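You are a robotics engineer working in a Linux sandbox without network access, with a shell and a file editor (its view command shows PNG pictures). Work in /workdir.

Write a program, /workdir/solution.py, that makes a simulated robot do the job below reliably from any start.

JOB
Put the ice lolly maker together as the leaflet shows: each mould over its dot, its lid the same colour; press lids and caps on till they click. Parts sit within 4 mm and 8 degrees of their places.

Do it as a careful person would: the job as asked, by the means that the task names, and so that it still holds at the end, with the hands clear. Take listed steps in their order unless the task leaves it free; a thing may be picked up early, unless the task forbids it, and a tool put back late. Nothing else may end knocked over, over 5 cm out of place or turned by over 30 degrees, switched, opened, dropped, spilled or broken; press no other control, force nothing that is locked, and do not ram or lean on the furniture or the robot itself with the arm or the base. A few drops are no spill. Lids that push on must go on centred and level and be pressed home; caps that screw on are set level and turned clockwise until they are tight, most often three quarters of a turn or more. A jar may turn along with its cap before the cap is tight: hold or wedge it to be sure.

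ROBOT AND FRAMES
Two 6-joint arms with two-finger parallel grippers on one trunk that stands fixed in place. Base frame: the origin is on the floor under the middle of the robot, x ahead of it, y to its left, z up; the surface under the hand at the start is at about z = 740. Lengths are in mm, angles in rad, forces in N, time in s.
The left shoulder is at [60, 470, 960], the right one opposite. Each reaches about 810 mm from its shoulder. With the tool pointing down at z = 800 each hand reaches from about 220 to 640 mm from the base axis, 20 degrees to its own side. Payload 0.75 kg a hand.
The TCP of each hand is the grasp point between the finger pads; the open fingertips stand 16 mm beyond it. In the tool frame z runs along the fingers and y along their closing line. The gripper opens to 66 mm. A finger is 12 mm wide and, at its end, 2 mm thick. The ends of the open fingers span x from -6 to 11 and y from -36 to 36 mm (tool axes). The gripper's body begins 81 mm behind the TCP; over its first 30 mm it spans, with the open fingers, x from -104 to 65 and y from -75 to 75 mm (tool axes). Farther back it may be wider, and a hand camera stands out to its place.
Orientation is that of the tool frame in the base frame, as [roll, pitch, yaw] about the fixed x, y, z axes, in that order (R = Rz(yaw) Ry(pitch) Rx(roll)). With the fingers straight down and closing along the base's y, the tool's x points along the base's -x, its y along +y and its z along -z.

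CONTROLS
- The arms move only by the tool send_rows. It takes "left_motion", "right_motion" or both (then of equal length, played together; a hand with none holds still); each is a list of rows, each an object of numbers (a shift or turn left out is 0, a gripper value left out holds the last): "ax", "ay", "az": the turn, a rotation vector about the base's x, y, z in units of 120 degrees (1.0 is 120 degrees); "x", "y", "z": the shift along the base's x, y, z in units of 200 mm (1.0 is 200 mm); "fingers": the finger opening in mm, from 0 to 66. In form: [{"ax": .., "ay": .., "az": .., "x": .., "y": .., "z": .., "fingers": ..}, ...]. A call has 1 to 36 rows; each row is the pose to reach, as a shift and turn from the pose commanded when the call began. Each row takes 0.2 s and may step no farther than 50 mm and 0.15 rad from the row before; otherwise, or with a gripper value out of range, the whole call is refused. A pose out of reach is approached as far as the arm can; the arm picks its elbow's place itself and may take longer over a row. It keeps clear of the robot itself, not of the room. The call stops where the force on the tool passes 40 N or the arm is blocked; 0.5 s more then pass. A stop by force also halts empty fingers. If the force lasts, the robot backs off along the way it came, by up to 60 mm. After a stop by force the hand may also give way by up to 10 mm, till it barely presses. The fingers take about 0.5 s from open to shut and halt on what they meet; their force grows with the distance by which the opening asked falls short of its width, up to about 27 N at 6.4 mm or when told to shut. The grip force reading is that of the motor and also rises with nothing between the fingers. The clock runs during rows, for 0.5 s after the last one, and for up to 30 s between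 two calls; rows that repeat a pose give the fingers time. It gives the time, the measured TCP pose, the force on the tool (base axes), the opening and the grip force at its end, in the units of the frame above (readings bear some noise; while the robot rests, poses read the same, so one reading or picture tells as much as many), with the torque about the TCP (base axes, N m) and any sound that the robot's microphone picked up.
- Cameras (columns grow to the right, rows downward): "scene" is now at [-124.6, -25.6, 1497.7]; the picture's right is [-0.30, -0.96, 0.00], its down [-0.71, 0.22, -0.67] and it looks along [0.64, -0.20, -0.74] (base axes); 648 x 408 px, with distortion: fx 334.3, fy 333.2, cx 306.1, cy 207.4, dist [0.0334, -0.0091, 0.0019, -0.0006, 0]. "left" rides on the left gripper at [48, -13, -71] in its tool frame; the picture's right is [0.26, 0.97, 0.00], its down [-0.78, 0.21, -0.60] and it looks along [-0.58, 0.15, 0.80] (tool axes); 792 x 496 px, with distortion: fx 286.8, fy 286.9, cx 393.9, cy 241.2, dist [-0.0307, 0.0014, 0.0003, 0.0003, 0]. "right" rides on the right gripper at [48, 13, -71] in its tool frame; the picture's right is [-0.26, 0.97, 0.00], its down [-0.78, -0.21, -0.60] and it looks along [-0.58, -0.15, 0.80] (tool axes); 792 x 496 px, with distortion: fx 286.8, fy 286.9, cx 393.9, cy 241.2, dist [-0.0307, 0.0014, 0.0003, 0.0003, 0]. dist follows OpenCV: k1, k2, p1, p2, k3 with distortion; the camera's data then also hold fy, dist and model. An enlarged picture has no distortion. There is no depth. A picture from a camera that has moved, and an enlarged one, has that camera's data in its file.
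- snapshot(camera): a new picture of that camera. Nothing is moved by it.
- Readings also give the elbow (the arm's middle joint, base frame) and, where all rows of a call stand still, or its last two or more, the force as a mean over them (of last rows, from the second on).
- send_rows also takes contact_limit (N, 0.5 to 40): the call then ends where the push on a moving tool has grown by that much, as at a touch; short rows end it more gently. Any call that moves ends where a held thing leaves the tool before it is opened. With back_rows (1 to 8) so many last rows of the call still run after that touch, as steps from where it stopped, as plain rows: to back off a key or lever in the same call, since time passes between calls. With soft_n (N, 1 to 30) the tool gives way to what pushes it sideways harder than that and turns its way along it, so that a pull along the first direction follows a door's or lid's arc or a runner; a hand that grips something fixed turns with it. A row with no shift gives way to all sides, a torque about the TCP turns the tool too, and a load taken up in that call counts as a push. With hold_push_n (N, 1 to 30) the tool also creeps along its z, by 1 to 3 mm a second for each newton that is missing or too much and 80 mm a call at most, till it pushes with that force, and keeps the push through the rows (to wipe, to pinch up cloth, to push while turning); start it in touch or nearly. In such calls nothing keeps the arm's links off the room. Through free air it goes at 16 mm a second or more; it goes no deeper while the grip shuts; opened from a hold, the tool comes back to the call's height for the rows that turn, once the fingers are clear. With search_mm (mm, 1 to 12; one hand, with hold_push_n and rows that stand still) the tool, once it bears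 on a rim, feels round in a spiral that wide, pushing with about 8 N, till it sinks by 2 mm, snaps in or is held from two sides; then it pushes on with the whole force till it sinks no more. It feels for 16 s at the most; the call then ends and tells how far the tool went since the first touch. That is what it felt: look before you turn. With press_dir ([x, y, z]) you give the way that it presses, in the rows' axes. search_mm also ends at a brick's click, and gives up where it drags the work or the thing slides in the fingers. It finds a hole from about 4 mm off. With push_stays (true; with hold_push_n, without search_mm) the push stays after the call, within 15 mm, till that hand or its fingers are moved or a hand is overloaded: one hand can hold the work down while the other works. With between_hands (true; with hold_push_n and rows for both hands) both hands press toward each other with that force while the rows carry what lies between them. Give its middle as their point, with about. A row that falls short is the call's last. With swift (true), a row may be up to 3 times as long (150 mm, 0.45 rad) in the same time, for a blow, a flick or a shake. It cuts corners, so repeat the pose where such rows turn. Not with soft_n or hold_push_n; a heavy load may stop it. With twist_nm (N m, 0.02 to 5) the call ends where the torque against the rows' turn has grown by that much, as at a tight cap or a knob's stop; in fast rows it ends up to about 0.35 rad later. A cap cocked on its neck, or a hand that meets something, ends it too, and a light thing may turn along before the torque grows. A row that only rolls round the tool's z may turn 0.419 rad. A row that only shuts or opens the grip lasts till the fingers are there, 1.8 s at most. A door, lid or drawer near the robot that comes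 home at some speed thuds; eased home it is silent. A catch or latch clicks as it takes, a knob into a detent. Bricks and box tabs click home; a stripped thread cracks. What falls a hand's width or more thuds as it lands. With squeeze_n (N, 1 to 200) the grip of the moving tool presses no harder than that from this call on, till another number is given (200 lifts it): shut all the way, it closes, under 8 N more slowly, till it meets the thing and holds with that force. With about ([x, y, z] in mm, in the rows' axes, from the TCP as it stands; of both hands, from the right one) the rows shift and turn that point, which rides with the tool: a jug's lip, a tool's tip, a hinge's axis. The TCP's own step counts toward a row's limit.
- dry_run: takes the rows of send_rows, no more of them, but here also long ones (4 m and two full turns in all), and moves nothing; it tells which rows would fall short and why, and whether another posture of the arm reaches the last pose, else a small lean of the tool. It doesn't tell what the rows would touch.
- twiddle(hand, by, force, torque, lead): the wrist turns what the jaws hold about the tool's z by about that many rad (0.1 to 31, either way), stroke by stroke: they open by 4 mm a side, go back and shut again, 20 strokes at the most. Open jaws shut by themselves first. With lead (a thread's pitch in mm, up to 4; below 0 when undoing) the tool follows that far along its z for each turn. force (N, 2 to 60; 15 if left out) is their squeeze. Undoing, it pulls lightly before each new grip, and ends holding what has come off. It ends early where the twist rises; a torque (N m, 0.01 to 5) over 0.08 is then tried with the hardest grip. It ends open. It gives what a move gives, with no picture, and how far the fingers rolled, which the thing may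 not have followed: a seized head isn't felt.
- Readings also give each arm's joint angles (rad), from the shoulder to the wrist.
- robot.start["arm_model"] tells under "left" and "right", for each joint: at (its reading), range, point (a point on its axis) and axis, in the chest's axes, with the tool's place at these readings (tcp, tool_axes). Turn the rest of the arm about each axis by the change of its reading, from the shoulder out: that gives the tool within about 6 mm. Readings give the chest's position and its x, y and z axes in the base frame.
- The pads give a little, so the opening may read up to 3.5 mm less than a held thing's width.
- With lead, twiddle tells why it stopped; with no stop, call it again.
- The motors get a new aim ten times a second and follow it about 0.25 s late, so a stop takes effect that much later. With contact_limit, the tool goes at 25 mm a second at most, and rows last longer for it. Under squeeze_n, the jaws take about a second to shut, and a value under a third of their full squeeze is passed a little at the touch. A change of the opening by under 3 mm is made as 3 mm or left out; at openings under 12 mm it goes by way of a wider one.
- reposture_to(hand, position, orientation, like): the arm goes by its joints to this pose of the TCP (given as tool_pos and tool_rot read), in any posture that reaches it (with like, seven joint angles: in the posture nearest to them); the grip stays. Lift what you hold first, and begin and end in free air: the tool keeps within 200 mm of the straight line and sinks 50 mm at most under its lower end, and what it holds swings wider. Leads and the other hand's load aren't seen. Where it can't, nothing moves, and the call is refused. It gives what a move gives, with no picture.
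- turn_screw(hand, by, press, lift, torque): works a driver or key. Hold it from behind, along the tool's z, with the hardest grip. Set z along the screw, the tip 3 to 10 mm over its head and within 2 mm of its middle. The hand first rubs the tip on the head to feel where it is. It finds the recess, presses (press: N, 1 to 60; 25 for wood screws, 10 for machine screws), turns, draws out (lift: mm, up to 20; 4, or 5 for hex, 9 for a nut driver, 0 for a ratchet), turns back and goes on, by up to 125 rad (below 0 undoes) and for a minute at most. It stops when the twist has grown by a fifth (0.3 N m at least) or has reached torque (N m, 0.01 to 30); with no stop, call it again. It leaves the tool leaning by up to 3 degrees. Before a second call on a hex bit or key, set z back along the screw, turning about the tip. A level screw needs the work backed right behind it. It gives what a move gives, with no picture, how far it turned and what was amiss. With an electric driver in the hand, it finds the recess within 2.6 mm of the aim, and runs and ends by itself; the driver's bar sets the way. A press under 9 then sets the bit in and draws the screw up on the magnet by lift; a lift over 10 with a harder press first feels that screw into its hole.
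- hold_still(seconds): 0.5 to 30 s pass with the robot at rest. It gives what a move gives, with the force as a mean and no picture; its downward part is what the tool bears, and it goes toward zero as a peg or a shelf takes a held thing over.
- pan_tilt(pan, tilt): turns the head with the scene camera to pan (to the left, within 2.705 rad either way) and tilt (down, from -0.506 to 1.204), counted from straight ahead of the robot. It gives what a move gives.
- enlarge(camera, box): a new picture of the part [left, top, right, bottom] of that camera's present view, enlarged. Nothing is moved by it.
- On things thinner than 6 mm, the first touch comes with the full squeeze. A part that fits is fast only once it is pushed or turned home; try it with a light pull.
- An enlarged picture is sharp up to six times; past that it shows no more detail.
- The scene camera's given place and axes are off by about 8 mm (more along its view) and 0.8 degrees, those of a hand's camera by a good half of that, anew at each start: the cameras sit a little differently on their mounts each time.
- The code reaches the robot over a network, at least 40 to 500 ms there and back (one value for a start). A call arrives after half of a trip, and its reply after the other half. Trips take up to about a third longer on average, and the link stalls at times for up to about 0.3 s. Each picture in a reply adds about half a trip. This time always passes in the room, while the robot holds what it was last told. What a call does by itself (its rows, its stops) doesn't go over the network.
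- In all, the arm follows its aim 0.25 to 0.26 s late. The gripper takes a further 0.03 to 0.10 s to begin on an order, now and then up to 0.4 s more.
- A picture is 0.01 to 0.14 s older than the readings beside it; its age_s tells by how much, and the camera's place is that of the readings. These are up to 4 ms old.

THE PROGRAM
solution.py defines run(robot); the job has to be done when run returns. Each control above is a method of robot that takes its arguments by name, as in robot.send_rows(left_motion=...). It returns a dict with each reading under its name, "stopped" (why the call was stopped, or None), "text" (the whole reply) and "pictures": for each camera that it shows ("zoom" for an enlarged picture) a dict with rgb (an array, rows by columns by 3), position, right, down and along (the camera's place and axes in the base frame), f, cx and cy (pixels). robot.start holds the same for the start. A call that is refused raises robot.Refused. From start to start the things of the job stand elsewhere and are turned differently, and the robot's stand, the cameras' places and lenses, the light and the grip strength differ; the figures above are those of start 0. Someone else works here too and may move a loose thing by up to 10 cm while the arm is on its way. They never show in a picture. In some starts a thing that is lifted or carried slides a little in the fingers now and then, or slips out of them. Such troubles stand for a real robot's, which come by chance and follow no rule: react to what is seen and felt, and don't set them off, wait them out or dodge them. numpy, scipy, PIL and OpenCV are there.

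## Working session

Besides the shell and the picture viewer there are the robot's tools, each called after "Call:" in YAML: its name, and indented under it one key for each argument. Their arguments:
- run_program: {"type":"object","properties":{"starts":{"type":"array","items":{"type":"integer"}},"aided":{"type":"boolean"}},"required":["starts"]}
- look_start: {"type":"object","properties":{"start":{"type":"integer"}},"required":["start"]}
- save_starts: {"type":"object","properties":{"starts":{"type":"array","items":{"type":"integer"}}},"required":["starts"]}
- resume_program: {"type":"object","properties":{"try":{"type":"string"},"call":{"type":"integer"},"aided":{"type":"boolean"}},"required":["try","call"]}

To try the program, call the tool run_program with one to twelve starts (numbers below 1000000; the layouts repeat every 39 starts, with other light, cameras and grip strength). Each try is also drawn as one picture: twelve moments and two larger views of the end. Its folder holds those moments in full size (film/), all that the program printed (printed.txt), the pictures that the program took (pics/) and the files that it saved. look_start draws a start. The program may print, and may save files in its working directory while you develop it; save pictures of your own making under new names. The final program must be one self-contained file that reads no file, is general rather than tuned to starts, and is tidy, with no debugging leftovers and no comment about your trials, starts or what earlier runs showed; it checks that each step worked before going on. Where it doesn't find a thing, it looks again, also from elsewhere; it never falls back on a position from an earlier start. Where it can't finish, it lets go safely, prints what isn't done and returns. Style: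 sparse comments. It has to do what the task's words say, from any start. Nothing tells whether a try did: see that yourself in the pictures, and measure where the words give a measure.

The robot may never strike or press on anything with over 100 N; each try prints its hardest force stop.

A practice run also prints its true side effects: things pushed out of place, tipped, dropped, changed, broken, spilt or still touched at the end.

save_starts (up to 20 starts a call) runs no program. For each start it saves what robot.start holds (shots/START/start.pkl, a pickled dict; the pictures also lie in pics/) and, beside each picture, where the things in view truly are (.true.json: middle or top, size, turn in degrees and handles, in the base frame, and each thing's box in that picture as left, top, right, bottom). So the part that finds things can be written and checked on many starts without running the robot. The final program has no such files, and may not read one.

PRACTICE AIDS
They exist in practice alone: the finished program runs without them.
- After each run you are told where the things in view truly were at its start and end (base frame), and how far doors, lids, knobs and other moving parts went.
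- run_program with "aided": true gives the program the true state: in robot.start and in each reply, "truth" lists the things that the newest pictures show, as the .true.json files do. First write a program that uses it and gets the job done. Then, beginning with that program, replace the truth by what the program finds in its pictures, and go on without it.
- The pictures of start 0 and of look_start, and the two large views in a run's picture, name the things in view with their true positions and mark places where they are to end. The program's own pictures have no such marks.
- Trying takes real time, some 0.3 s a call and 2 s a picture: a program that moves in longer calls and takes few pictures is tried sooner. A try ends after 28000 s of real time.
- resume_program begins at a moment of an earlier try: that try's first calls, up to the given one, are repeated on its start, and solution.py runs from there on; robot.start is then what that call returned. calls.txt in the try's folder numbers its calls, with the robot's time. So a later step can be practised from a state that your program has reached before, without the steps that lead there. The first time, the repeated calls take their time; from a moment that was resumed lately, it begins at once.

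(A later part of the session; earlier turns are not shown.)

```bash
cd /workdir && cat src/b_world.py
```

```text
# ---------------------------------------------------------------- arms

class Arm:
    """Kinematics of one arm; q are its six joint angles as the motors read them."""
    LINKS = np.array([[0, 0, 0], [0, 0, 0], [59.5, 0, 300], [0, 0, 200], [0, 0, 100], [0, 0, 0]])
    TOOL = 199.8
    LOW = np.array([-2.9, -1.7, 0.62, -2.8, 0.25, -2.85])
    HIGH = np.array([2.9, 1.17, 2.9, 2.8, 2.1, 2.85])
    # A joint rests until its aim is this far off; smaller steps than STILL aren't made.
    PLAY = np.array([3.3, 13, 5.5, 2, 3, 2]) / 1000
    STILL = np.array([0.5, 0.9, 1.0, 2.0, 2.0, 2.5]) / 1000
    # The share of its slack that a resting joint keeps, and how far one reading is believed.
    EASE = np.array([1, 1, 0.5, 1, 1, 1])
    TRUST = np.array([0.6, 0.5, 0.4, 0.4, 0.4, 0.4])
    SAG = np.array([0, 0.013, 0, 0, 0, 0])
    STIFFNESS = np.array([200, 230, 450, 40, 120, 30]) * 1000.0
    # Errors: joint zeros, sag under load, pose of the foot, and what is left over at the tool.
    DOUBT = np.r_[[0.035] * 6, 0, 0.003, 0.004, 0.02, 0.02, 0, [12] * 3, [0.025] * 3, [0.5] * 3, [0.002] * 3]

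    def __init__(self, name, index):
        self.name, self.index = name, index
        self.sign = 1 if name == "right" else -1
        self.shoulder = np.array([60.0, -470.0 * self.sign, 960.0])
        self.q, self.opening, self.held, self.span = np.zeros(6), 66.0, None, 0.0
        self.slack, self.bend, self.play, self.force = self.SAG, np.zeros(6), self.PLAY, np.zeros(3)

    def chain(self, q):
        """The tool's pose, and each joint's axis and place."""
        R, p, axes, places = EYE, self.shoulder, [], []
        for k, (link, angle) in enumerate(zip(self.LINKS, q)):
            p = p + R @ link
            c, s = np.cos(angle), np.sin(angle)
            if k in (1, 2, 4):
                axes.append(R[:, 1])
                R = R @ np.array([[c, 0, s], [0, 1, 0], [-s, 0, c]])
            else:
                axes.append(R[:, 2] * self.sign)
                R = R @ np.array([[c, -s * self.sign, 0], [s * self.sign, c, 0], [0, 0, 1]])
            places.append(p)
        return pose(p + self.TOOL * R[:, 2], R), np.array(axes), np.array(places)

    def angles(self, T):
        """Joint angles for one or many tool poses; out of reach, the arm is stretched."""
        x, y, z = np.moveaxis(T[..., :3, 3] - self.TOOL * T[..., :3, 2] - self.shoulder, -1, 0)
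        upper, fore, kink = np.hypot(59.5, 300), 300.0, np.arctan2(59.5, 300)
        yaw, span = np.arctan2(y, x), np.sqrt(x * x + y * y + z * z)
        rise = np.arccos(np.clip((upper ** 2 + span ** 2 - fore ** 2) / (2 * upper * span), -1, 1))
        bend = np.arccos(np.clip((span ** 2 - upper ** 2 - fore ** 2) / (2 * upper * fore), -1, 1))
        q2, q3 = np.arctan2(np.hypot(x, y), z) - rise - kink, bend + kink
        M = Rotation.from_euler("ZY", np.stack([yaw, q2 + q3], -1)).inv().as_matrix() @ T[..., :3, :3]
        return np.stack([self.sign * yaw, q2, q3, self.sign * np.arctan2(M[..., 1, 2], M[..., 0, 2]),
                         np.arccos(np.clip(M[..., 2, 2], -1, 1)),
                         self.sign * np.arctan2(M[..., 2, 1], -M[..., 2, 0])], -1)

    def margin(self, q):
        return np.minimum(q - self.LOW, self.HIGH - q).min(-1)

    def load(self, q):
        """Torque of the arm's weight on each joint."""
        T, axes, P = self.chain(q)
        masses = [(1, 0.8, (P[1] + P[2]) / 2), (2, 0.8, (P[2] + P[4]) / 2), (5, 0.9, P[4] + T[:3, :3] @ [-15, 0, 80])]
        lever = sum((np.arange(6) <= last)[:, None] * m * (at - P) for last, m, at in masses)
        return -0.00981 * (lever[:, 1] * axes[:, 0] - lever[:, 0] * axes[:, 1])

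    def true_pose(self, q, error):
        """The tool's true pose at these readings, and its twists for each error."""
        load = self.load(q)
        T, axes, places = self.chain(q + error[:6] + error[6:12] * load)
        foot = nudge(pose(self.shoulder), error[12:18])
        shift = foot @ pose(-self.shoulder)
        T, axes, places = nudge(shift @ T, error[18:]), axes @ shift[:3, :3].T, apply(shift, places)
        joints = np.c_[np.cross(places, axes), axes].T
        return T, np.c_[joints, joints * load, twists(foot[:3, 3], EYE), twists(T[:3, 3], EYE)]

    def readings_for(self, T, error):
        """The readings at which the tool truly has this pose (or these poses)."""
        T = np.array(T)
        T[..., :3, :3] = rot(-error[21:]) @ T[..., :3, :3]
        T[..., :3, 3] -= error[18:21]
        q = self.angles(pose(self.shoulder) @ inverse(nudge(pose(self.shoulder), error[12:18])) @ T) - error[:6]
        return q - error[6:12] * self.load(q if q.ndim == 1 else self.q)


# ---------------------------------------------------------------- the filter

class World:
    def __init__(self):
        self.x, self.P = np.zeros(0), np.zeros((0, 0))
        self.arms = [Arm(name, self.claim(24)) for name in ("left", "right")]
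        for arm in self.arms:
            self.P[arm.index, arm.index] = np.diag(arm.DOUBT ** 2)
            arm.camera = Body(self.claim(6), parent=arm)
            arm.fingers = Fingers(self.claim(6), parent=arm)
        self.head = Body(self.claim(6))
        self.base = Part(self.claim(6), "base", "white")
        self.plate = Part(self.claim(6), "plate", "teal")
        self.rack = Part(self.claim(6), "rack", "wood")
        self.posts = [Part(self.claim(6), "post", "teal") for _ in range(2)]
        self.caps = [Part(self.claim(6), "cap", "white") for _ in range(2)]
        self.moulds = [Part(self.claim(6), "mould", c) for c in COLOURS]
        self.lids = [Part(self.claim(6), "lid", c) for c in COLOURS]
        self.sticks = [Part(self.claim(6), "stick", "white") for _ in range(4)]
        self.parts = [self.base, self.plate, self.rack] + self.posts + self.caps + self.moulds + self.lids + self.sticks

    def claim(self, count):
        self.x, self.P = np.pad(self.x, (0, count)), np.pad(self.P, (0, count))
        return slice(len(self.x) - count, len(self.x))

    def frame(self, body):
        """The body's pose in the room, and its twists for each entry of the state."""
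        if body is None:
            return np.eye(4), np.zeros((6, len(self.x)))
        if isinstance(body, Arm):
            J = np.zeros((6, len(self.x)))
            T, J[:, body.index] = body.true_pose(body.q, self.x[body.index])
            return T, J
        outer, J = self.frame(body.parent)
        T = outer @ nudge(body.T, self.x[body.index])
        J[:, body.index] = twists(T[:3, 3], outer[:3, :3])
        return T, J

    def pose(self, body):
        if body is None or isinstance(body, Arm):
            return self.frame(body)[0]
        return self.pose(body.parent) @ nudge(body.T, self.x[body.index])

    def relative(self, body, other):
        return inverse(self.pose(other)) @ self.pose(body)

    def put(self, body, parent, T, shift, turn, pivot=(0, 0, 0)):
        """Starts the body afresh at T in its parent, with these doubts."""
        body.parent, body.T, body.known = parent, T, True
        self.x[body.index] = self.P[body.index] = self.P[:, body.index] = 0
        self.loosen(body, shift, turn, pivot)

    def loosen(self, body, shift, turn, pivot=(0, 0, 0)):
        """Adds doubt along and about the parent's axes; the turn is about a point of the body."""
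        M = twists(body.T[:3, :3] @ pivot, EYE) * np.r_[np.ones(3) * shift, np.ones(3) * turn]
        self.P[body.index, body.index] += M @ M.T

    def moved(self, arm, q):
        """New readings: what was left over at the tool fades with the way."""
        keep = np.exp(-norm((q - arm.q) * [500, 500, 400, 200, 200, 100]) / 150)
        rest = slice(arm.index.stop - 6, arm.index.stop)
        self.x[rest] *= keep
        self.P[rest] *= keep
        self.P[:, rest] *= keep
        self.P[rest, rest] += np.diag(arm.DOUBT[-6:] ** 2 * (1 - keep ** 2))
        arm.q = q

    def doubt(self, body, other, point=(0, 0, 0)):
        """Covariance of a point of the body as seen from the other body."""
        (T, J), (_, K) = self.frame(body), self.frame(other)
        A = np.c_[EYE, np.cross(apply(T, point), EYE)] @ (J - K)
        return A @ self.P @ A.T, A

    def correct(self, A, miss, sigma):
        """A measurement: A times the state's error is that miss."""
        gain = self.P @ A.T @ np.linalg.inv(A @ self.P @ A.T + np.diag(np.ones(len(A)) * np.square(sigma)))
        self.x += gain @ miss
        self.P -= gain @ A @ self.P

    def outline(self, view, body, others):
        """The body's edge points that this view can show against another colour."""
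        T = self.pose(body)
        scale = view.scale(apply(T, UP * body.height / 2))
        X, N, tangents, tones = body.edges(apply(inverse(T), view.eye), max(5 * scale, 1.5))
        X, N, tangents = apply(T, X), N @ T[:3, :3].T, tangents @ T[:3, :3].T
        keep = view.shows(X)
        if body.kind == "fingers" or not keep.any():
            return X[keep], N[keep], tangents[keep], tones[keep]
        across = unit(np.cross(tangents, X - view.eye))
        D = X + across * (np.sign((across * N).sum(1)) * 2 * view.scale(X))[:, None] - view.eye
        length = np.linalg.norm(D, axis=1)
        for other, place in others + [(body, T)]:
            middle = apply(place, UP * other.height / 2) - view.eye
            near = keep & (np.linalg.norm(np.cross(D, middle), axis=1) < length * (other.radius + other.height / 2 + 9))
            back = inverse(place)
            for solid in other.solids if near.any() else ():
                t, inside = solid.crossings(np.tile(apply(back, view.eye), (near.sum(), 1)), D[near] @ back[:3, :3].T)
                ahead = (t - 1) * length[near, None] < -np.where(other is body, 5, 2)
                alike = (tones[near] == solid.colour)[:, None] & (solid.colour != "grey")
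                keep[near] &= ~(inside & (t > 0) & (ahead | alike)).any(1)
        for arm in self.arms:
            if arm is view.camera.parent or arm is body.parent:
                back = inverse(self.pose(arm))
                keep &= ~arm.fingers.hide(apply(back, view.eye), (X - view.eye) @ back[:3, :3].T)
        return X[keep], N[keep], tangents[keep], tones[keep]

    def seek(self, view, body, X, n, tones):
        """Moves the estimate to where the outline suits the picture best within its doubt."""
        C, A = self.doubt(body, view.camera, apply(inverse(self.pose(body)), X.mean(0)))
        variances, axes = np.linalg.eigh(C)
        sigmas = np.sqrt(np.maximum(variances, 1e-6))
        uv = view.project(X)
        rates = [np.abs(((view.project(X + axis) - uv) * n).sum(1)).mean() for axis in axes.T]
        stride = 1.2
        while np.prod([2 * int(2.8 * s * r / stride) + 1 for s, r in zip(sigmas, rates)]) > 14000:
            stride *= 1.1
        steps = [np.arange(-int(2.8 * s * r / stride), int(2.8 * s * r / stride) + 1) * stride / r
                 for s, r in zip(sigmas, rates)]
        grid = np.stack(np.meshgrid(*steps), -1).reshape(-1, 3)
        some = slice(None, None, len(X) // 70 + 1)
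        score = view.contrast(X[some], n[some], tones[some], grid @ axes.T, 2 + 0.7 * stride)
        best = grid[(score - 0.012 * ((grid / sigmas) ** 2).sum(1)).argmax()]
        self.x += self.P @ A.T @ axes @ (best / sigmas ** 2)
        return 2.5 + stride

    def sight(self, view, body, need=0.5, spread=None):
        """Fits the body to the picture. Gives the share of its outline found, or None out of view."""
        prior = self.x.copy()
        others = [(p, self.pose(p)) for p in self.parts if p.known and p is not body]
        for _ in range(12):
            view.T, K = self.frame(view.camera)
            X, N, tangents, tones = self.outline(view, body, others)
            if len(X) < 12:
                self.x = prior
                return None
            uv, n = view.normals(X, N, tangents)
            g = np.stack([((view.project(X + 0.01 * e) - uv) * n).sum(1) * 100 for e in EYE], 1)
            G, A = np.c_[g, np.cross(X, g)], self.frame(body)[1] - K
            S = A @ self.P @ A.T
            if spread is None:
                spread = max(1.7, 1.3 * np.sqrt(np.percentile(((G @ S) * G).sum(1), 80)))
                if spread > 4.5:
                    spread = self.seek(view, body, X, n, tones)
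                    continue
            miss, found = view.find_edges(uv, n, tones, spread)
            # Each outline may also be shifted and fattened a little in the picture.
            H, S = np.c_[G, n, np.ones(len(n))], block_diag(S, np.diag([0.15, 0.15, 0.3]) ** 2)
            noise = np.hypot(max(0.4, 0.25 * spread), 0.15 / view.scale(X))
            aim, left = miss + G @ A @ (self.x - prior), miss
            for width in (1.0, 0.6, 0.45):
                w = found * min(1, 60 / len(X)) / noise ** 2 / (1 + (left / (width * spread + 0.3)) ** 2) ** 2
                information = (H.T * w) @ H
                damping = np.linalg.inv(np.eye(9) + information @ S)
                pull = damping @ (H.T * w) @ aim
                left = aim - H @ S @ pull
            self.x = prior + self.P @ A.T @ pull[:6]
            if spread < 1.5:
                break
            spread *= 0.65
        share = (found & (np.abs(left) < 0.8 + 0.2 / view.scale(X))).mean()
        if share < need or pull @ S @ pull > 30:
            self.x = prior
            return min(share, need - 0.01)
        PA = self.P @ A.T
        self.P -= PA @ (damping @ information)[:6, :6] @ PA.T
        self.P = (self.P + self.P.T) / 2
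        return share

    def hunt(self, views, part):
        """Searches the part's own doubt for the pose that suits these views; gives the views that show it."""
        others = [(p, self.pose(p)) for p in self.parts if p.known and p is not part]
        variances, axes = np.linalg.eigh(self.P[part.index, part.index])
        axes = axes * np.sqrt(np.maximum(variances, 0))
        outlines, stiffness = [], np.zeros((6, 6))
        for view in views:
            view.T = self.pose(view.camera)
            X, N, tangents, _ = self.outline(view, part, others)
            if len(X) >= 12:
                X, N, tangents = (a[::len(X) // 130 + 1] for a in (X, N, tangents))
                uv, n = view.normals(X, N, tangents)
                rates = np.array([(view.project(X + 0.1 * (t[:3] + np.cross(t[3:], X))) - uv) * 10
                                  for t in (self.frame(part)[1][:, part.index] @ axes).T])
                outlines.append((view, uv, n, rates))
                stiffness += (rates * n).sum(2) @ (rates * n).sum(2).T / len(X)
        if not outlines:
            return []
        random = np.random.default_rng(0)
        tries = random.normal(size=(4000, 6)) * np.linspace(0, 1.5, 4000)[:, None]
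        for blur in 3.0, 2.5, 2.0, 1.5, 1.2, 1.0:
            score = np.mean([view.nearness(uv + np.tensordot(tries, rates, 1), n, blur) for view, uv, n, rates in outlines], 0)
            best = tries[np.argsort(0.004 * (tries ** 2).sum(1) - score)[:int(20 * blur ** 2)]]
            scatter = np.linalg.cholesky(np.linalg.inv(4 * np.eye(6) + 8 * stiffness / blur ** 2))
            tries = np.r_[best, random.choice(best, 2500) + random.normal(size=(2500, 6)) @ scatter.T]
        self.x[part.index] += axes @ best[0]
        return [view for view, *_ in outlines]

    def best_fit(self, part, parent, starts, fit, need=0.55):
        """Keeps the best fit from several starts: each a bonus, a pose and its doubts."""
        best = (0, part.known, part.parent, part.T, self.x, self.P)
        x, P = self.x, self.P
        for bonus, *start in starts:
            self.x, self.P = x.copy(), P.copy()
            self.put(part, parent, *start)
            share = fit() or 0
            if share >= need and share + bonus > best[0]:
                best = (share + bonus, True, parent, part.T, self.x, self.P)
        score, part.known, part.parent, part.T, self.x, self.P = best
        return score > 0

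    def gripped(self, part, arm, turn=0.0):
        """The part's pose between the fingers, turned so much about their line, and its doubts."""
        T = pose(PADS, rot(EYE[1] * turn)) @ pose(-PADS) @ self.relative(part, arm)
        pivot = apply(inverse(T), PADS) * [part.flat, 0, 1]
        T[1, 3] -= apply(T, pivot)[1]
        return T, [2, 0.5, 2], [0.025, 0.06, 0.025], pivot

    def fit_held(self, views, part):
        """Fits a part that may have slid or turned between the fingers."""
        def fit():
            self.hunt(views, part)
            self.put(part, arm, *self.gripped(part, arm))
            shares = [self.sight(view, part, 0.4, 2.0) for view in self.hunt(views, part)]
            return np.mean([share for share in shares if share is not None] or 0)

        arm = part.parent
        return any(self.best_fit(part, arm, [(0, *self.gripped(part, arm, turn)) for turn in turns], fit, need)
                   for turns, need in (([0], 0.75), (np.arange(-5, 6) * 0.2, 0.68)))

    def regain(self, view, part):
        """Fits a part that has slid a little on the table."""
        starts = [(0, nudge(self.pose(part), np.r_[0, 0, 0, UP * turn]), [7, 7, 0.3], [0.002, 0.002, 0.03])
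                  for turn in (0, -0.06, 0.06)]
        return self.best_fit(part, None, starts, lambda: self.sight(view, part, 0.55))

    def candidates(self, view, part, area, yaws):
        """Upright poses in that area at which the part's outline suits the picture, best first."""
        view.T = self.pose(view.camera)
        step, cell = (5.0, 150) if part.flat else (2.5, 50)
        grid = np.mgrid[area[0]:area[1]:step, area[2]:area[3]:step].reshape(2, -1).T
        grid = np.c_[grid, np.full(len(grid), part.rest)]
        tone = np.maximum(view.map("yellow"), view.map("green")) if part is self.base else view.map(part.colour)
        around = int({"base": 130, "plate": 24, "rack": 24}.get(part.kind, 4) / view.scale(grid.mean(0)))
        tone = cv2.dilate((tone > 0.3).astype(np.float32), np.ones((around, around)))
        grid = grid[sample(tone, view.project(grid + UP * 0.7 * part.height)) > 0.5]
        cells = np.unique(grid[:, :2] // cell, axis=0, return_inverse=True)[1].ravel()
        found = []
        for k, yaw in itertools.product(set(cells), yaws):
            places = grid[cells == k]
            T = pose(places.mean(0), rot(UP * yaw))
            X, N, tangents, tones = part.edges(apply(inverse(T), view.eye), 12 if part.flat else 4)
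            some = slice(None, None, len(X) // 50 + 1)
            X, N, tangents = apply(T, X[some]), N[some] @ T[:3, :3].T, tangents[some] @ T[:3, :3].T
            score = view.contrast(X, view.normals(X, N, tangents)[1], tones[some], places - T[:3, 3],
                                  step / view.scale(T[:3, 3]) * (1.2 if part.flat else 0.8))
            for j in np.argsort(-score)[:1 if part.flat else 20]:
                found.append((score[j], pose(places[j], T[:3, :3])))
        others = [(p, inverse(self.pose(p))) for p in self.parts
                  if p.known and p.colour == part.colour and part not in p.holders()]
        best = []
        for score, T in sorted(found, key=lambda f: -f[0]):
            if not score > 0.22 or len(best) == 5:
                break
            line = T[:3, 3] + UP * part.height / 2 + np.outer(np.arange(0, 200, 4), unit(view.eye - T[:3, 3]))
            taken = any(p.distance(apply(back, line)).min() < 1 for p, back in others)
            if not taken and all(norm((T - B)[:2, 3]) > 15 for _, B in best):
                best.append((score, T))
        return best

    def find(self, view, part, area):
        """Looks for the part anywhere in the area (x from, x to, y from, y to)."""
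        yaws = np.arange(0, 360 if part is self.base else 1 + 179 * part.flat, 5) * DEG
        if any(p.parent is part for p in self.parts):
            yaws = heading(self.pose(part)) + np.arange(-85, 90, 5) * DEG
        starts = [(score, T, [40, 40, 0.3], [0.002, 0.002, 0.1 * part.flat])
                  for score, T in self.candidates(view, part, area, yaws)]
        return self.best_fit(part, None, starts, lambda: self.sight(view, part, 0.55, 10 if part.flat else 3.5))
```

```bash
cd /workdir && cat src/c_rig.py src/d_plan.py
```

```text
# ---------------------------------------------------------------- the robot

def tool_axes(azimuth, tilt, roll=0.0):
    """Fingers down, their tips leaning toward the azimuth; the camera is on the near side."""
    turns = np.stack(np.broadcast_arrays(azimuth, np.pi - np.asarray(tilt), roll), -1)
    return Rotation.from_euler("ZYX", turns).as_matrix()


def raised(T, height):
    T = np.array(T)
    T[..., 2, 3] += height
    return T


def between(A, B, t):
    return nudge(A, t * np.r_[B[:3, 3] - A[:3, 3], rotvec(B[:3, :3] @ A[:3, :3].T)])


def gap(A, B):
    return norm(A[:3, 3] - B[:3, 3]), norm(rotvec(A[:3, :3] @ B[:3, :3].T))


def eased(path):
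    """The path without its start, slowing down toward its end."""
    while len(path) > 2 and norm(path[-1] - path[-2]) < 1e-4:
        path = path[:-1]
    last = path[-1] - path[-2]
    return path[1:-1] + [path[-1] - share * last for share in ((0.4, 0.12, 0) if norm(last) > 0.02 else (0,))]


class Rig:
    """Moves the arms to true poses and takes the pictures."""

    def __init__(self, robot, world):
        self.robot, self.world, self.clicked = robot, world, False
        self.read(robot.start)
        for arm in world.arms:
            mount = inverse(arm.chain(arm.q)[0]) @ camera_pose(robot.start["pictures"][arm.name])
            world.put(arm.camera, arm, mount, [4.5, 4, 5], 0.008)

    def call(self, control, **arguments):
        try:
            reply = getattr(self.robot, control)(**arguments)
        except self.robot.Refused as refusal:
            raise Trouble(f"{control} was refused: {refusal}")
        self.clicked |= any(sound in str(reply.get("heard")) for sound in ("snap", "click"))
        return reply

    def read(self, reply):
        for arm in self.world.arms:
            R = Rotation.from_euler("xyz", reply[arm.name + "_tool_rot"]).as_matrix()
            self.world.moved(arm, arm.angles(pose(reply[arm.name + "_tool_pos"], R)))
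            arm.opening = float(reply[arm.name + "_opening"])
            arm.force = np.array(reply[arm.name + "_ft_force"], float)
        return reply

    def readings_for(self, arm, T):
        return arm.readings_for(T, self.world.x[arm.index])

    def send(self, arm, aims, fingers=None, **options):
        """Gives the motors these aims in turn. False if the arm didn't get through them."""
        last = origin = arm.chain(arm.q + arm.slack)[0]
        poses = []
        for aim in aims:
            T = arm.chain(aim)[0]
            shift, turn = gap(T, last)
            count = int(max(shift / 45, turn / 0.14)) + 1
            poses += [between(last, T, (k + 1) / count) for k in range(count)]
            last = T
        poses.append(last)
        for first in range(0, len(poses), 36):
            rows = []
            for T in poses[first:first + 36]:
                step = np.r_[(T[:3, 3] - origin[:3, 3]) / 200, rotvec(T[:3, :3] @ origin[:3, :3].T) / (120 * DEG)]
                rows.append(dict(zip(("x", "y", "z", "ax", "ay", "az"), step.tolist())))
                if fingers is not None:
                    rows[-1]["fingers"] = float(fingers)
            origin = T
            reply = self.read(self.call("send_rows", **{arm.name + "_motion": rows}, **options))
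            done = not reply["stopped"] and "out of reach" not in reply["text"]
            arm.slack, arm.bend = (aims[-1] - arm.q, arm.bend) if done else (arm.SAG, np.zeros(6))
            if arm.held and arm.opening < arm.span / 2:
                part, arm.held = arm.held, None
                part.known = False
                raise Trouble(f"the {part.name} slipped out of the fingers")
            if not done:
                return False
        return True

    def follow(self, arm, path, bend=None, **options):
        """Leads the joints along the path, taking up their play wherever one reverses.

        With a bend the hand may be in touch, and the aims lie that much beyond the path.
        """
        before = slack = np.clip(arm.slack - arm.bend, -arm.play, arm.play)
        arm.bend = np.zeros(6) if bend is None else bend
        start, q, run, aims = arm.q, arm.q, np.zeros(6), []
        for goal in path:
            step = np.where(np.abs(goal - q) > arm.STILL, goal - q, 0)
            slack = np.where(step == 0, slack * arm.EASE, np.sign(step) * arm.play)
            run = np.where(run * step < 0, step, run + step)
            q = q + step
            aims.append(q + slack + arm.bend)
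        if not self.send(arm, aims, **options):
            return False
        if bend is None:
            near = np.abs(q - start).max() < 0.12
            swing = np.abs(slack - before) / arm.play
            learn = (swing > 1.5) & near & (np.abs(run) > 0.002)
            over = (arm.q - q) * np.sign(slack) / 2
            arm.play = np.clip(arm.play - 0.12 * over * learn, 0.5 * arm.PLAY, 1.5 * arm.PLAY)
            slid = (np.abs(run) > 0.002) & ((arm.q - q + run) * np.sign(run) > 0.0015)
            expected = np.where(slid, np.sign(run) * arm.play, np.clip(arm.slack, -arm.play, arm.play))
            arm.slack = arm.slack + (arm.TRUST if near else 0.8) * (expected - arm.slack)
        return True

    def creep(self, arm, goal, point, push=None):
        """A short move of a point of the tool. The elbow rests if a slight lean makes up for it."""
        T, J = self.world.frame(arm)
        J, tip = J[:, arm.index][:, :6], apply(T, point)
        A = np.r_[J[:3] + np.cross(J[3:].T, tip).T, 40 * J[3:]]
        miss = np.r_[apply(goal, point) - tip, 40 * rotvec(goal[:3, :3] @ T[:3, :3].T)]
        step = np.linalg.lstsq(A * [1, 1, 0, 1, 1, 1], miss, rcond=None)[0]
        if norm(A @ step - miss) > 40 * 1.1 * DEG:
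            step = np.linalg.solve(A, miss)
        return self.follow(arm, [arm.q + step], None if push is None else -push * A[2] / arm.STIFFNESS)

    def straight(self, arm, start, goals, step=28.0):
        """Joint angles along straight lines through these true tool poses."""
        path = []
        for a, b in zip([start] + goals, goals):
            shift, turn = gap(a, b)
            count = int(max(shift, turn * 250) / step) + 1
            path += [self.readings_for(arm, between(a, b, (k + 1) / count)) for k in range(count)]
        return path

    def jointwise(self, arm, start, goal, floor):
        """Joint angles from start to a true pose, with the tool no lower than the floor."""
        end = self.readings_for(arm, goal)
        path = []
        for q in np.linspace(start, end, int(norm((end - start) * [13, 13, 11, 7, 8, 7])) + 2)[1:-1]:
            T = arm.true_pose(q, self.world.x[arm.index])[0]
            q = self.readings_for(arm, raised(T, max(0.0, floor - T[2, 3])))
            path.append(np.clip(q, arm.LOW - 0.1, arm.HIGH + 0.04))
        return path + [end]

    def line(self, arm, goals, step=28.0, **options):
        return self.follow(arm, eased([arm.q] + self.straight(arm, self.world.pose(arm), goals, step)), **options)

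    def grip(self, arm, opening, **options):
        return self.send(arm, [arm.q + arm.slack] * 2, fingers=opening, **options)

    def hand_view(self, arm):
        picture = self.call("snapshot", camera=arm.name)["pictures"][arm.name]
        self.world.moved(arm, arm.angles(camera_pose(picture) @ inverse(arm.camera.T)))
        return View(picture, arm.camera)

    def aim_head(self):
        self.read(self.call("pan_tilt", pan=0.0, tilt=0.93))
        self.overview = View(self.call("snapshot", camera="scene")["pictures"]["scene"], self.world.head)
        self.world.put(self.world.head, None, self.overview.T, 8, 0.014)

    def head_view(self, points, focal):
        """Enlarged pictures of the scene camera that cover these points, joined into one."""
        wide = self.overview
        wide.T = self.world.pose(self.world.head)
        limit = np.array(wide.free.shape[::-1])
        size = np.ceil(limit * max(wide.f[0] / focal, 1 / 6))
        uv = np.clip(wide.project(np.array(points, float)), 0, limit)
        counts = np.ceil(np.ptp(uv, axis=0) / (0.94 * size)).clip(1).astype(int)
        middle, tiles = (uv.min(0) + uv.max(0)) / 2, []
        for place in itertools.product(*map(range, counts)):
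            corner = np.clip(middle + (place - (counts - 1) / 2) * 0.92 * size - size / 2, 0, limit - size).round()
            box = np.r_[corner, corner + size].astype(int).tolist()
            tiles.append(self.call("enlarge", camera="scene", box=box)["pictures"]["zoom"])
        f = tiles[0]["f"]
        low = np.min([np.array([-t["cx"], -t["cy"]]) * f / t["f"] for t in tiles], axis=0)
        high = np.max([(t["rgb"].shape[1::-1] - np.array([t["cx"], t["cy"]])) * f / t["f"] for t in tiles], axis=0)
        whole = np.zeros((*(high - low).round().astype(int)[::-1], 3), np.uint8)
        for t in tiles:
            k = f / t["f"]
            M = np.array([[k, 0, -k * t["cx"] - low[0]], [0, k, -k * t["cy"] - low[1]]])
            cv2.warpAffine(np.ascontiguousarray(t["rgb"]), M, whole.shape[1::-1], whole, borderMode=cv2.BORDER_TRANSPARENT)
        return View(dict(tiles[0], rgb=whole, cx=-low[0], cy=-low[1]), self.world.head)
# ---------------------------------------------------------------- choosing grips

# Width between the fingers; how far they open; the height in the part that the fingertips reach down to
# and how far they may miss it; the hand's least and greatest lean; how deep the part goes into its seat.
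Handling = namedtuple("Handling", "width opening tip band least most depth")
HANDLING = {"post": Handling(17.7, 32, 50.0, 5.0, 9, 57, 16), "plate": Handling(55.5, 66, -3.5, 3.0, 0, 42, 16),
            "cap": Handling(22.0, 36, 3.6, 1.8, 0, 42, 9), "mould": Handling(33.5, 48, 76.0, 2.5, 0, 54, 70),
            "lid": Handling(41.8, 54, 2.8, 2.0, 0, 42, 9), "stick": Handling(15.3, 30, 82.0, 5.0, 18, 48, 62)}
AZIMUTHS = np.arange(-180, 180, 10) * DEG


def poses(p, R):
    T = np.tile(np.eye(4), (*R.shape[:-2], 1, 1))
    T[..., :3, :3], T[..., :3, 3] = R, p
    return T


TURNS = poses(0, rot(AZIMUTHS[:, None] * UP))


def hand_points(opening):
    z = np.array([16, 9, 2, -6, -15, -26, -38, -50, -62])
    x0, x1, y0, y1 = (np.interp(-z, -Fingers.SECTIONS[:, 0], Fingers.SECTIONS[:, k]) for k in range(1, 5))
    fingers = [np.c_[x, side * (opening / 2 + y), z]
               for x in (x0, (x0 + x1) / 2, x1) for y in (y0, y1) for side in (-1, 1)]
    body = [itertools.product((-22, 22), np.linspace(-78, 78, 9), (-76, -100)),
            itertools.product((42, 65), (-25, 0, 25), (-68, -96)),
            itertools.product((-115, -70), (-21, 21), (-100, -142)),
            itertools.product((-30, 30), (-30, 30), (-130, -170, -210))]
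    return np.concatenate(fingers + [list(points) for points in body])


def grips(part):
    """Poses of the tool in the part's frame, each with a cost."""
    how, out = HANDLING[part.kind], []
    for tilt in np.arange(how.least, how.most + 1, 6 if part.flat else 3) * DEG:
        for roll, along in itertools.product(range(-18, 19, 6), (-96, -48, 0, 48, 96)) if part.flat else [(0, 0)]:
            R = tool_axes(0.0, tilt, roll * DEG)
            tips = np.array([along + (7 if part.kind in ("post", "stick") else 4) * np.sin(tilt), 0,
                             how.tip + 6 * np.sin(tilt)])
            cost = (tilt / (28 * DEG)) ** 2 + (roll / 6) ** 2 + (along / 60) ** 2
            out.append((pose(tips - R @ [2.5, 0, 16], R), cost))
    return out


class Planner:
    def __init__(self, world):
        self.world, self.leaflets, self.shunned = world, [], []

    def clearance(self, X, skip):
        """How far these points are from the table, the leaflets and the known parts."""
        room = np.min([X[..., 2] - TABLE] + [leaflet.distance(X) - 10 for leaflet in self.leaflets], axis=0)
        for part in self.world.parts:
            if part.known and part is not skip:
                T = self.world.pose(part)
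                near = np.linalg.norm(X[..., :2] - T[:2, 3], axis=-1) < part.radius + 40
                near &= X[..., 2] < T[2, 3] + part.height + 30
                room[near] = np.minimum(room[near], part.distance(apply(inverse(T), X[near])))
        return room

    def costs(self, arm, tools, part, lift):
        """What speaks against each of these tool poses; infinite where it can't be taken."""
        error = self.world.x[arm.index]
        q, above = (arm.readings_for(raised(tools, h), error) for h in (-4, lift))
        margin = np.minimum(arm.margin(q), arm.margin(above))
        cost = np.where(margin > 0, (np.maximum(0.3 - margin, 0) / 0.3) ** 2, np.inf)
        cost += 0.25 * q[:, 3] ** 2 + 0.08 * q[:, 5] ** 2 + 3 * np.maximum(0.6 - q[:, 4], 0)
        cost += 5 * np.maximum(1.25 - q[:, 2], 0) ** 2
        hand = hand_points(HANDLING[part.kind].opening)
        some = np.isfinite(cost)
        X = hand @ tools[some, :3, :3].transpose(0, 2, 1) + tools[some, None, :3, 3]
        back = 16 - hand[:, 2]
        need, wish = 1.2 + 0.08 * back, 1.5 + 0.2 * np.minimum(back, 80)
        spare = ((self.clearance(X, part) - need) / wish).min(1)
        cost[some] += np.where(spare > 0, 2 * np.maximum(1 - spare, 0) ** 2, 30 - 30 * spare)
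        # Bottles of another job stand to the left.
        among = np.minimum(np.minimum(X[..., 1] - 295, TABLE + 100 - X[..., 2]), X[..., 0] - 380)
        cost[some] += np.clip(among.max(1) / 5, 0, 4)
        for other, T in self.shunned:
            alike = (np.linalg.norm(tools[:, :3] - T[:3], axis=1) < [0.4, 0.4, 0.4, 40]).all(1)
            cost += 1.5 * alike * (other is arm)
        return cost

    def best_turn(self, arm, part, T, grip, lift):
        """The best tool pose for holding the part at T in this grip, and its cost."""
        turns = TURNS[[0, len(TURNS) // 2]] if part.flat else TURNS
        tools = T @ turns @ grip
        cost = self.costs(arm, tools, part, lift)
        return tools[cost.argmin()], cost.min()

    def carry(self, arm, part, start, goal, lifts):
        """The best grip for taking the part from start to goal: cost, and the tool's pose at the start."""
        best = (np.inf, None)
        for grip, cost in sorted(grips(part), key=lambda g: g[1]):
            if cost < best[0]:
                tool, first = self.best_turn(arm, part, start, grip, lifts[0])
                if cost + first < best[0]:
                    best = min(best, (cost + first + self.best_turn(arm, part, goal, grip, lifts[1])[1], tool),
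                               key=lambda b: b[0])
        return best
```

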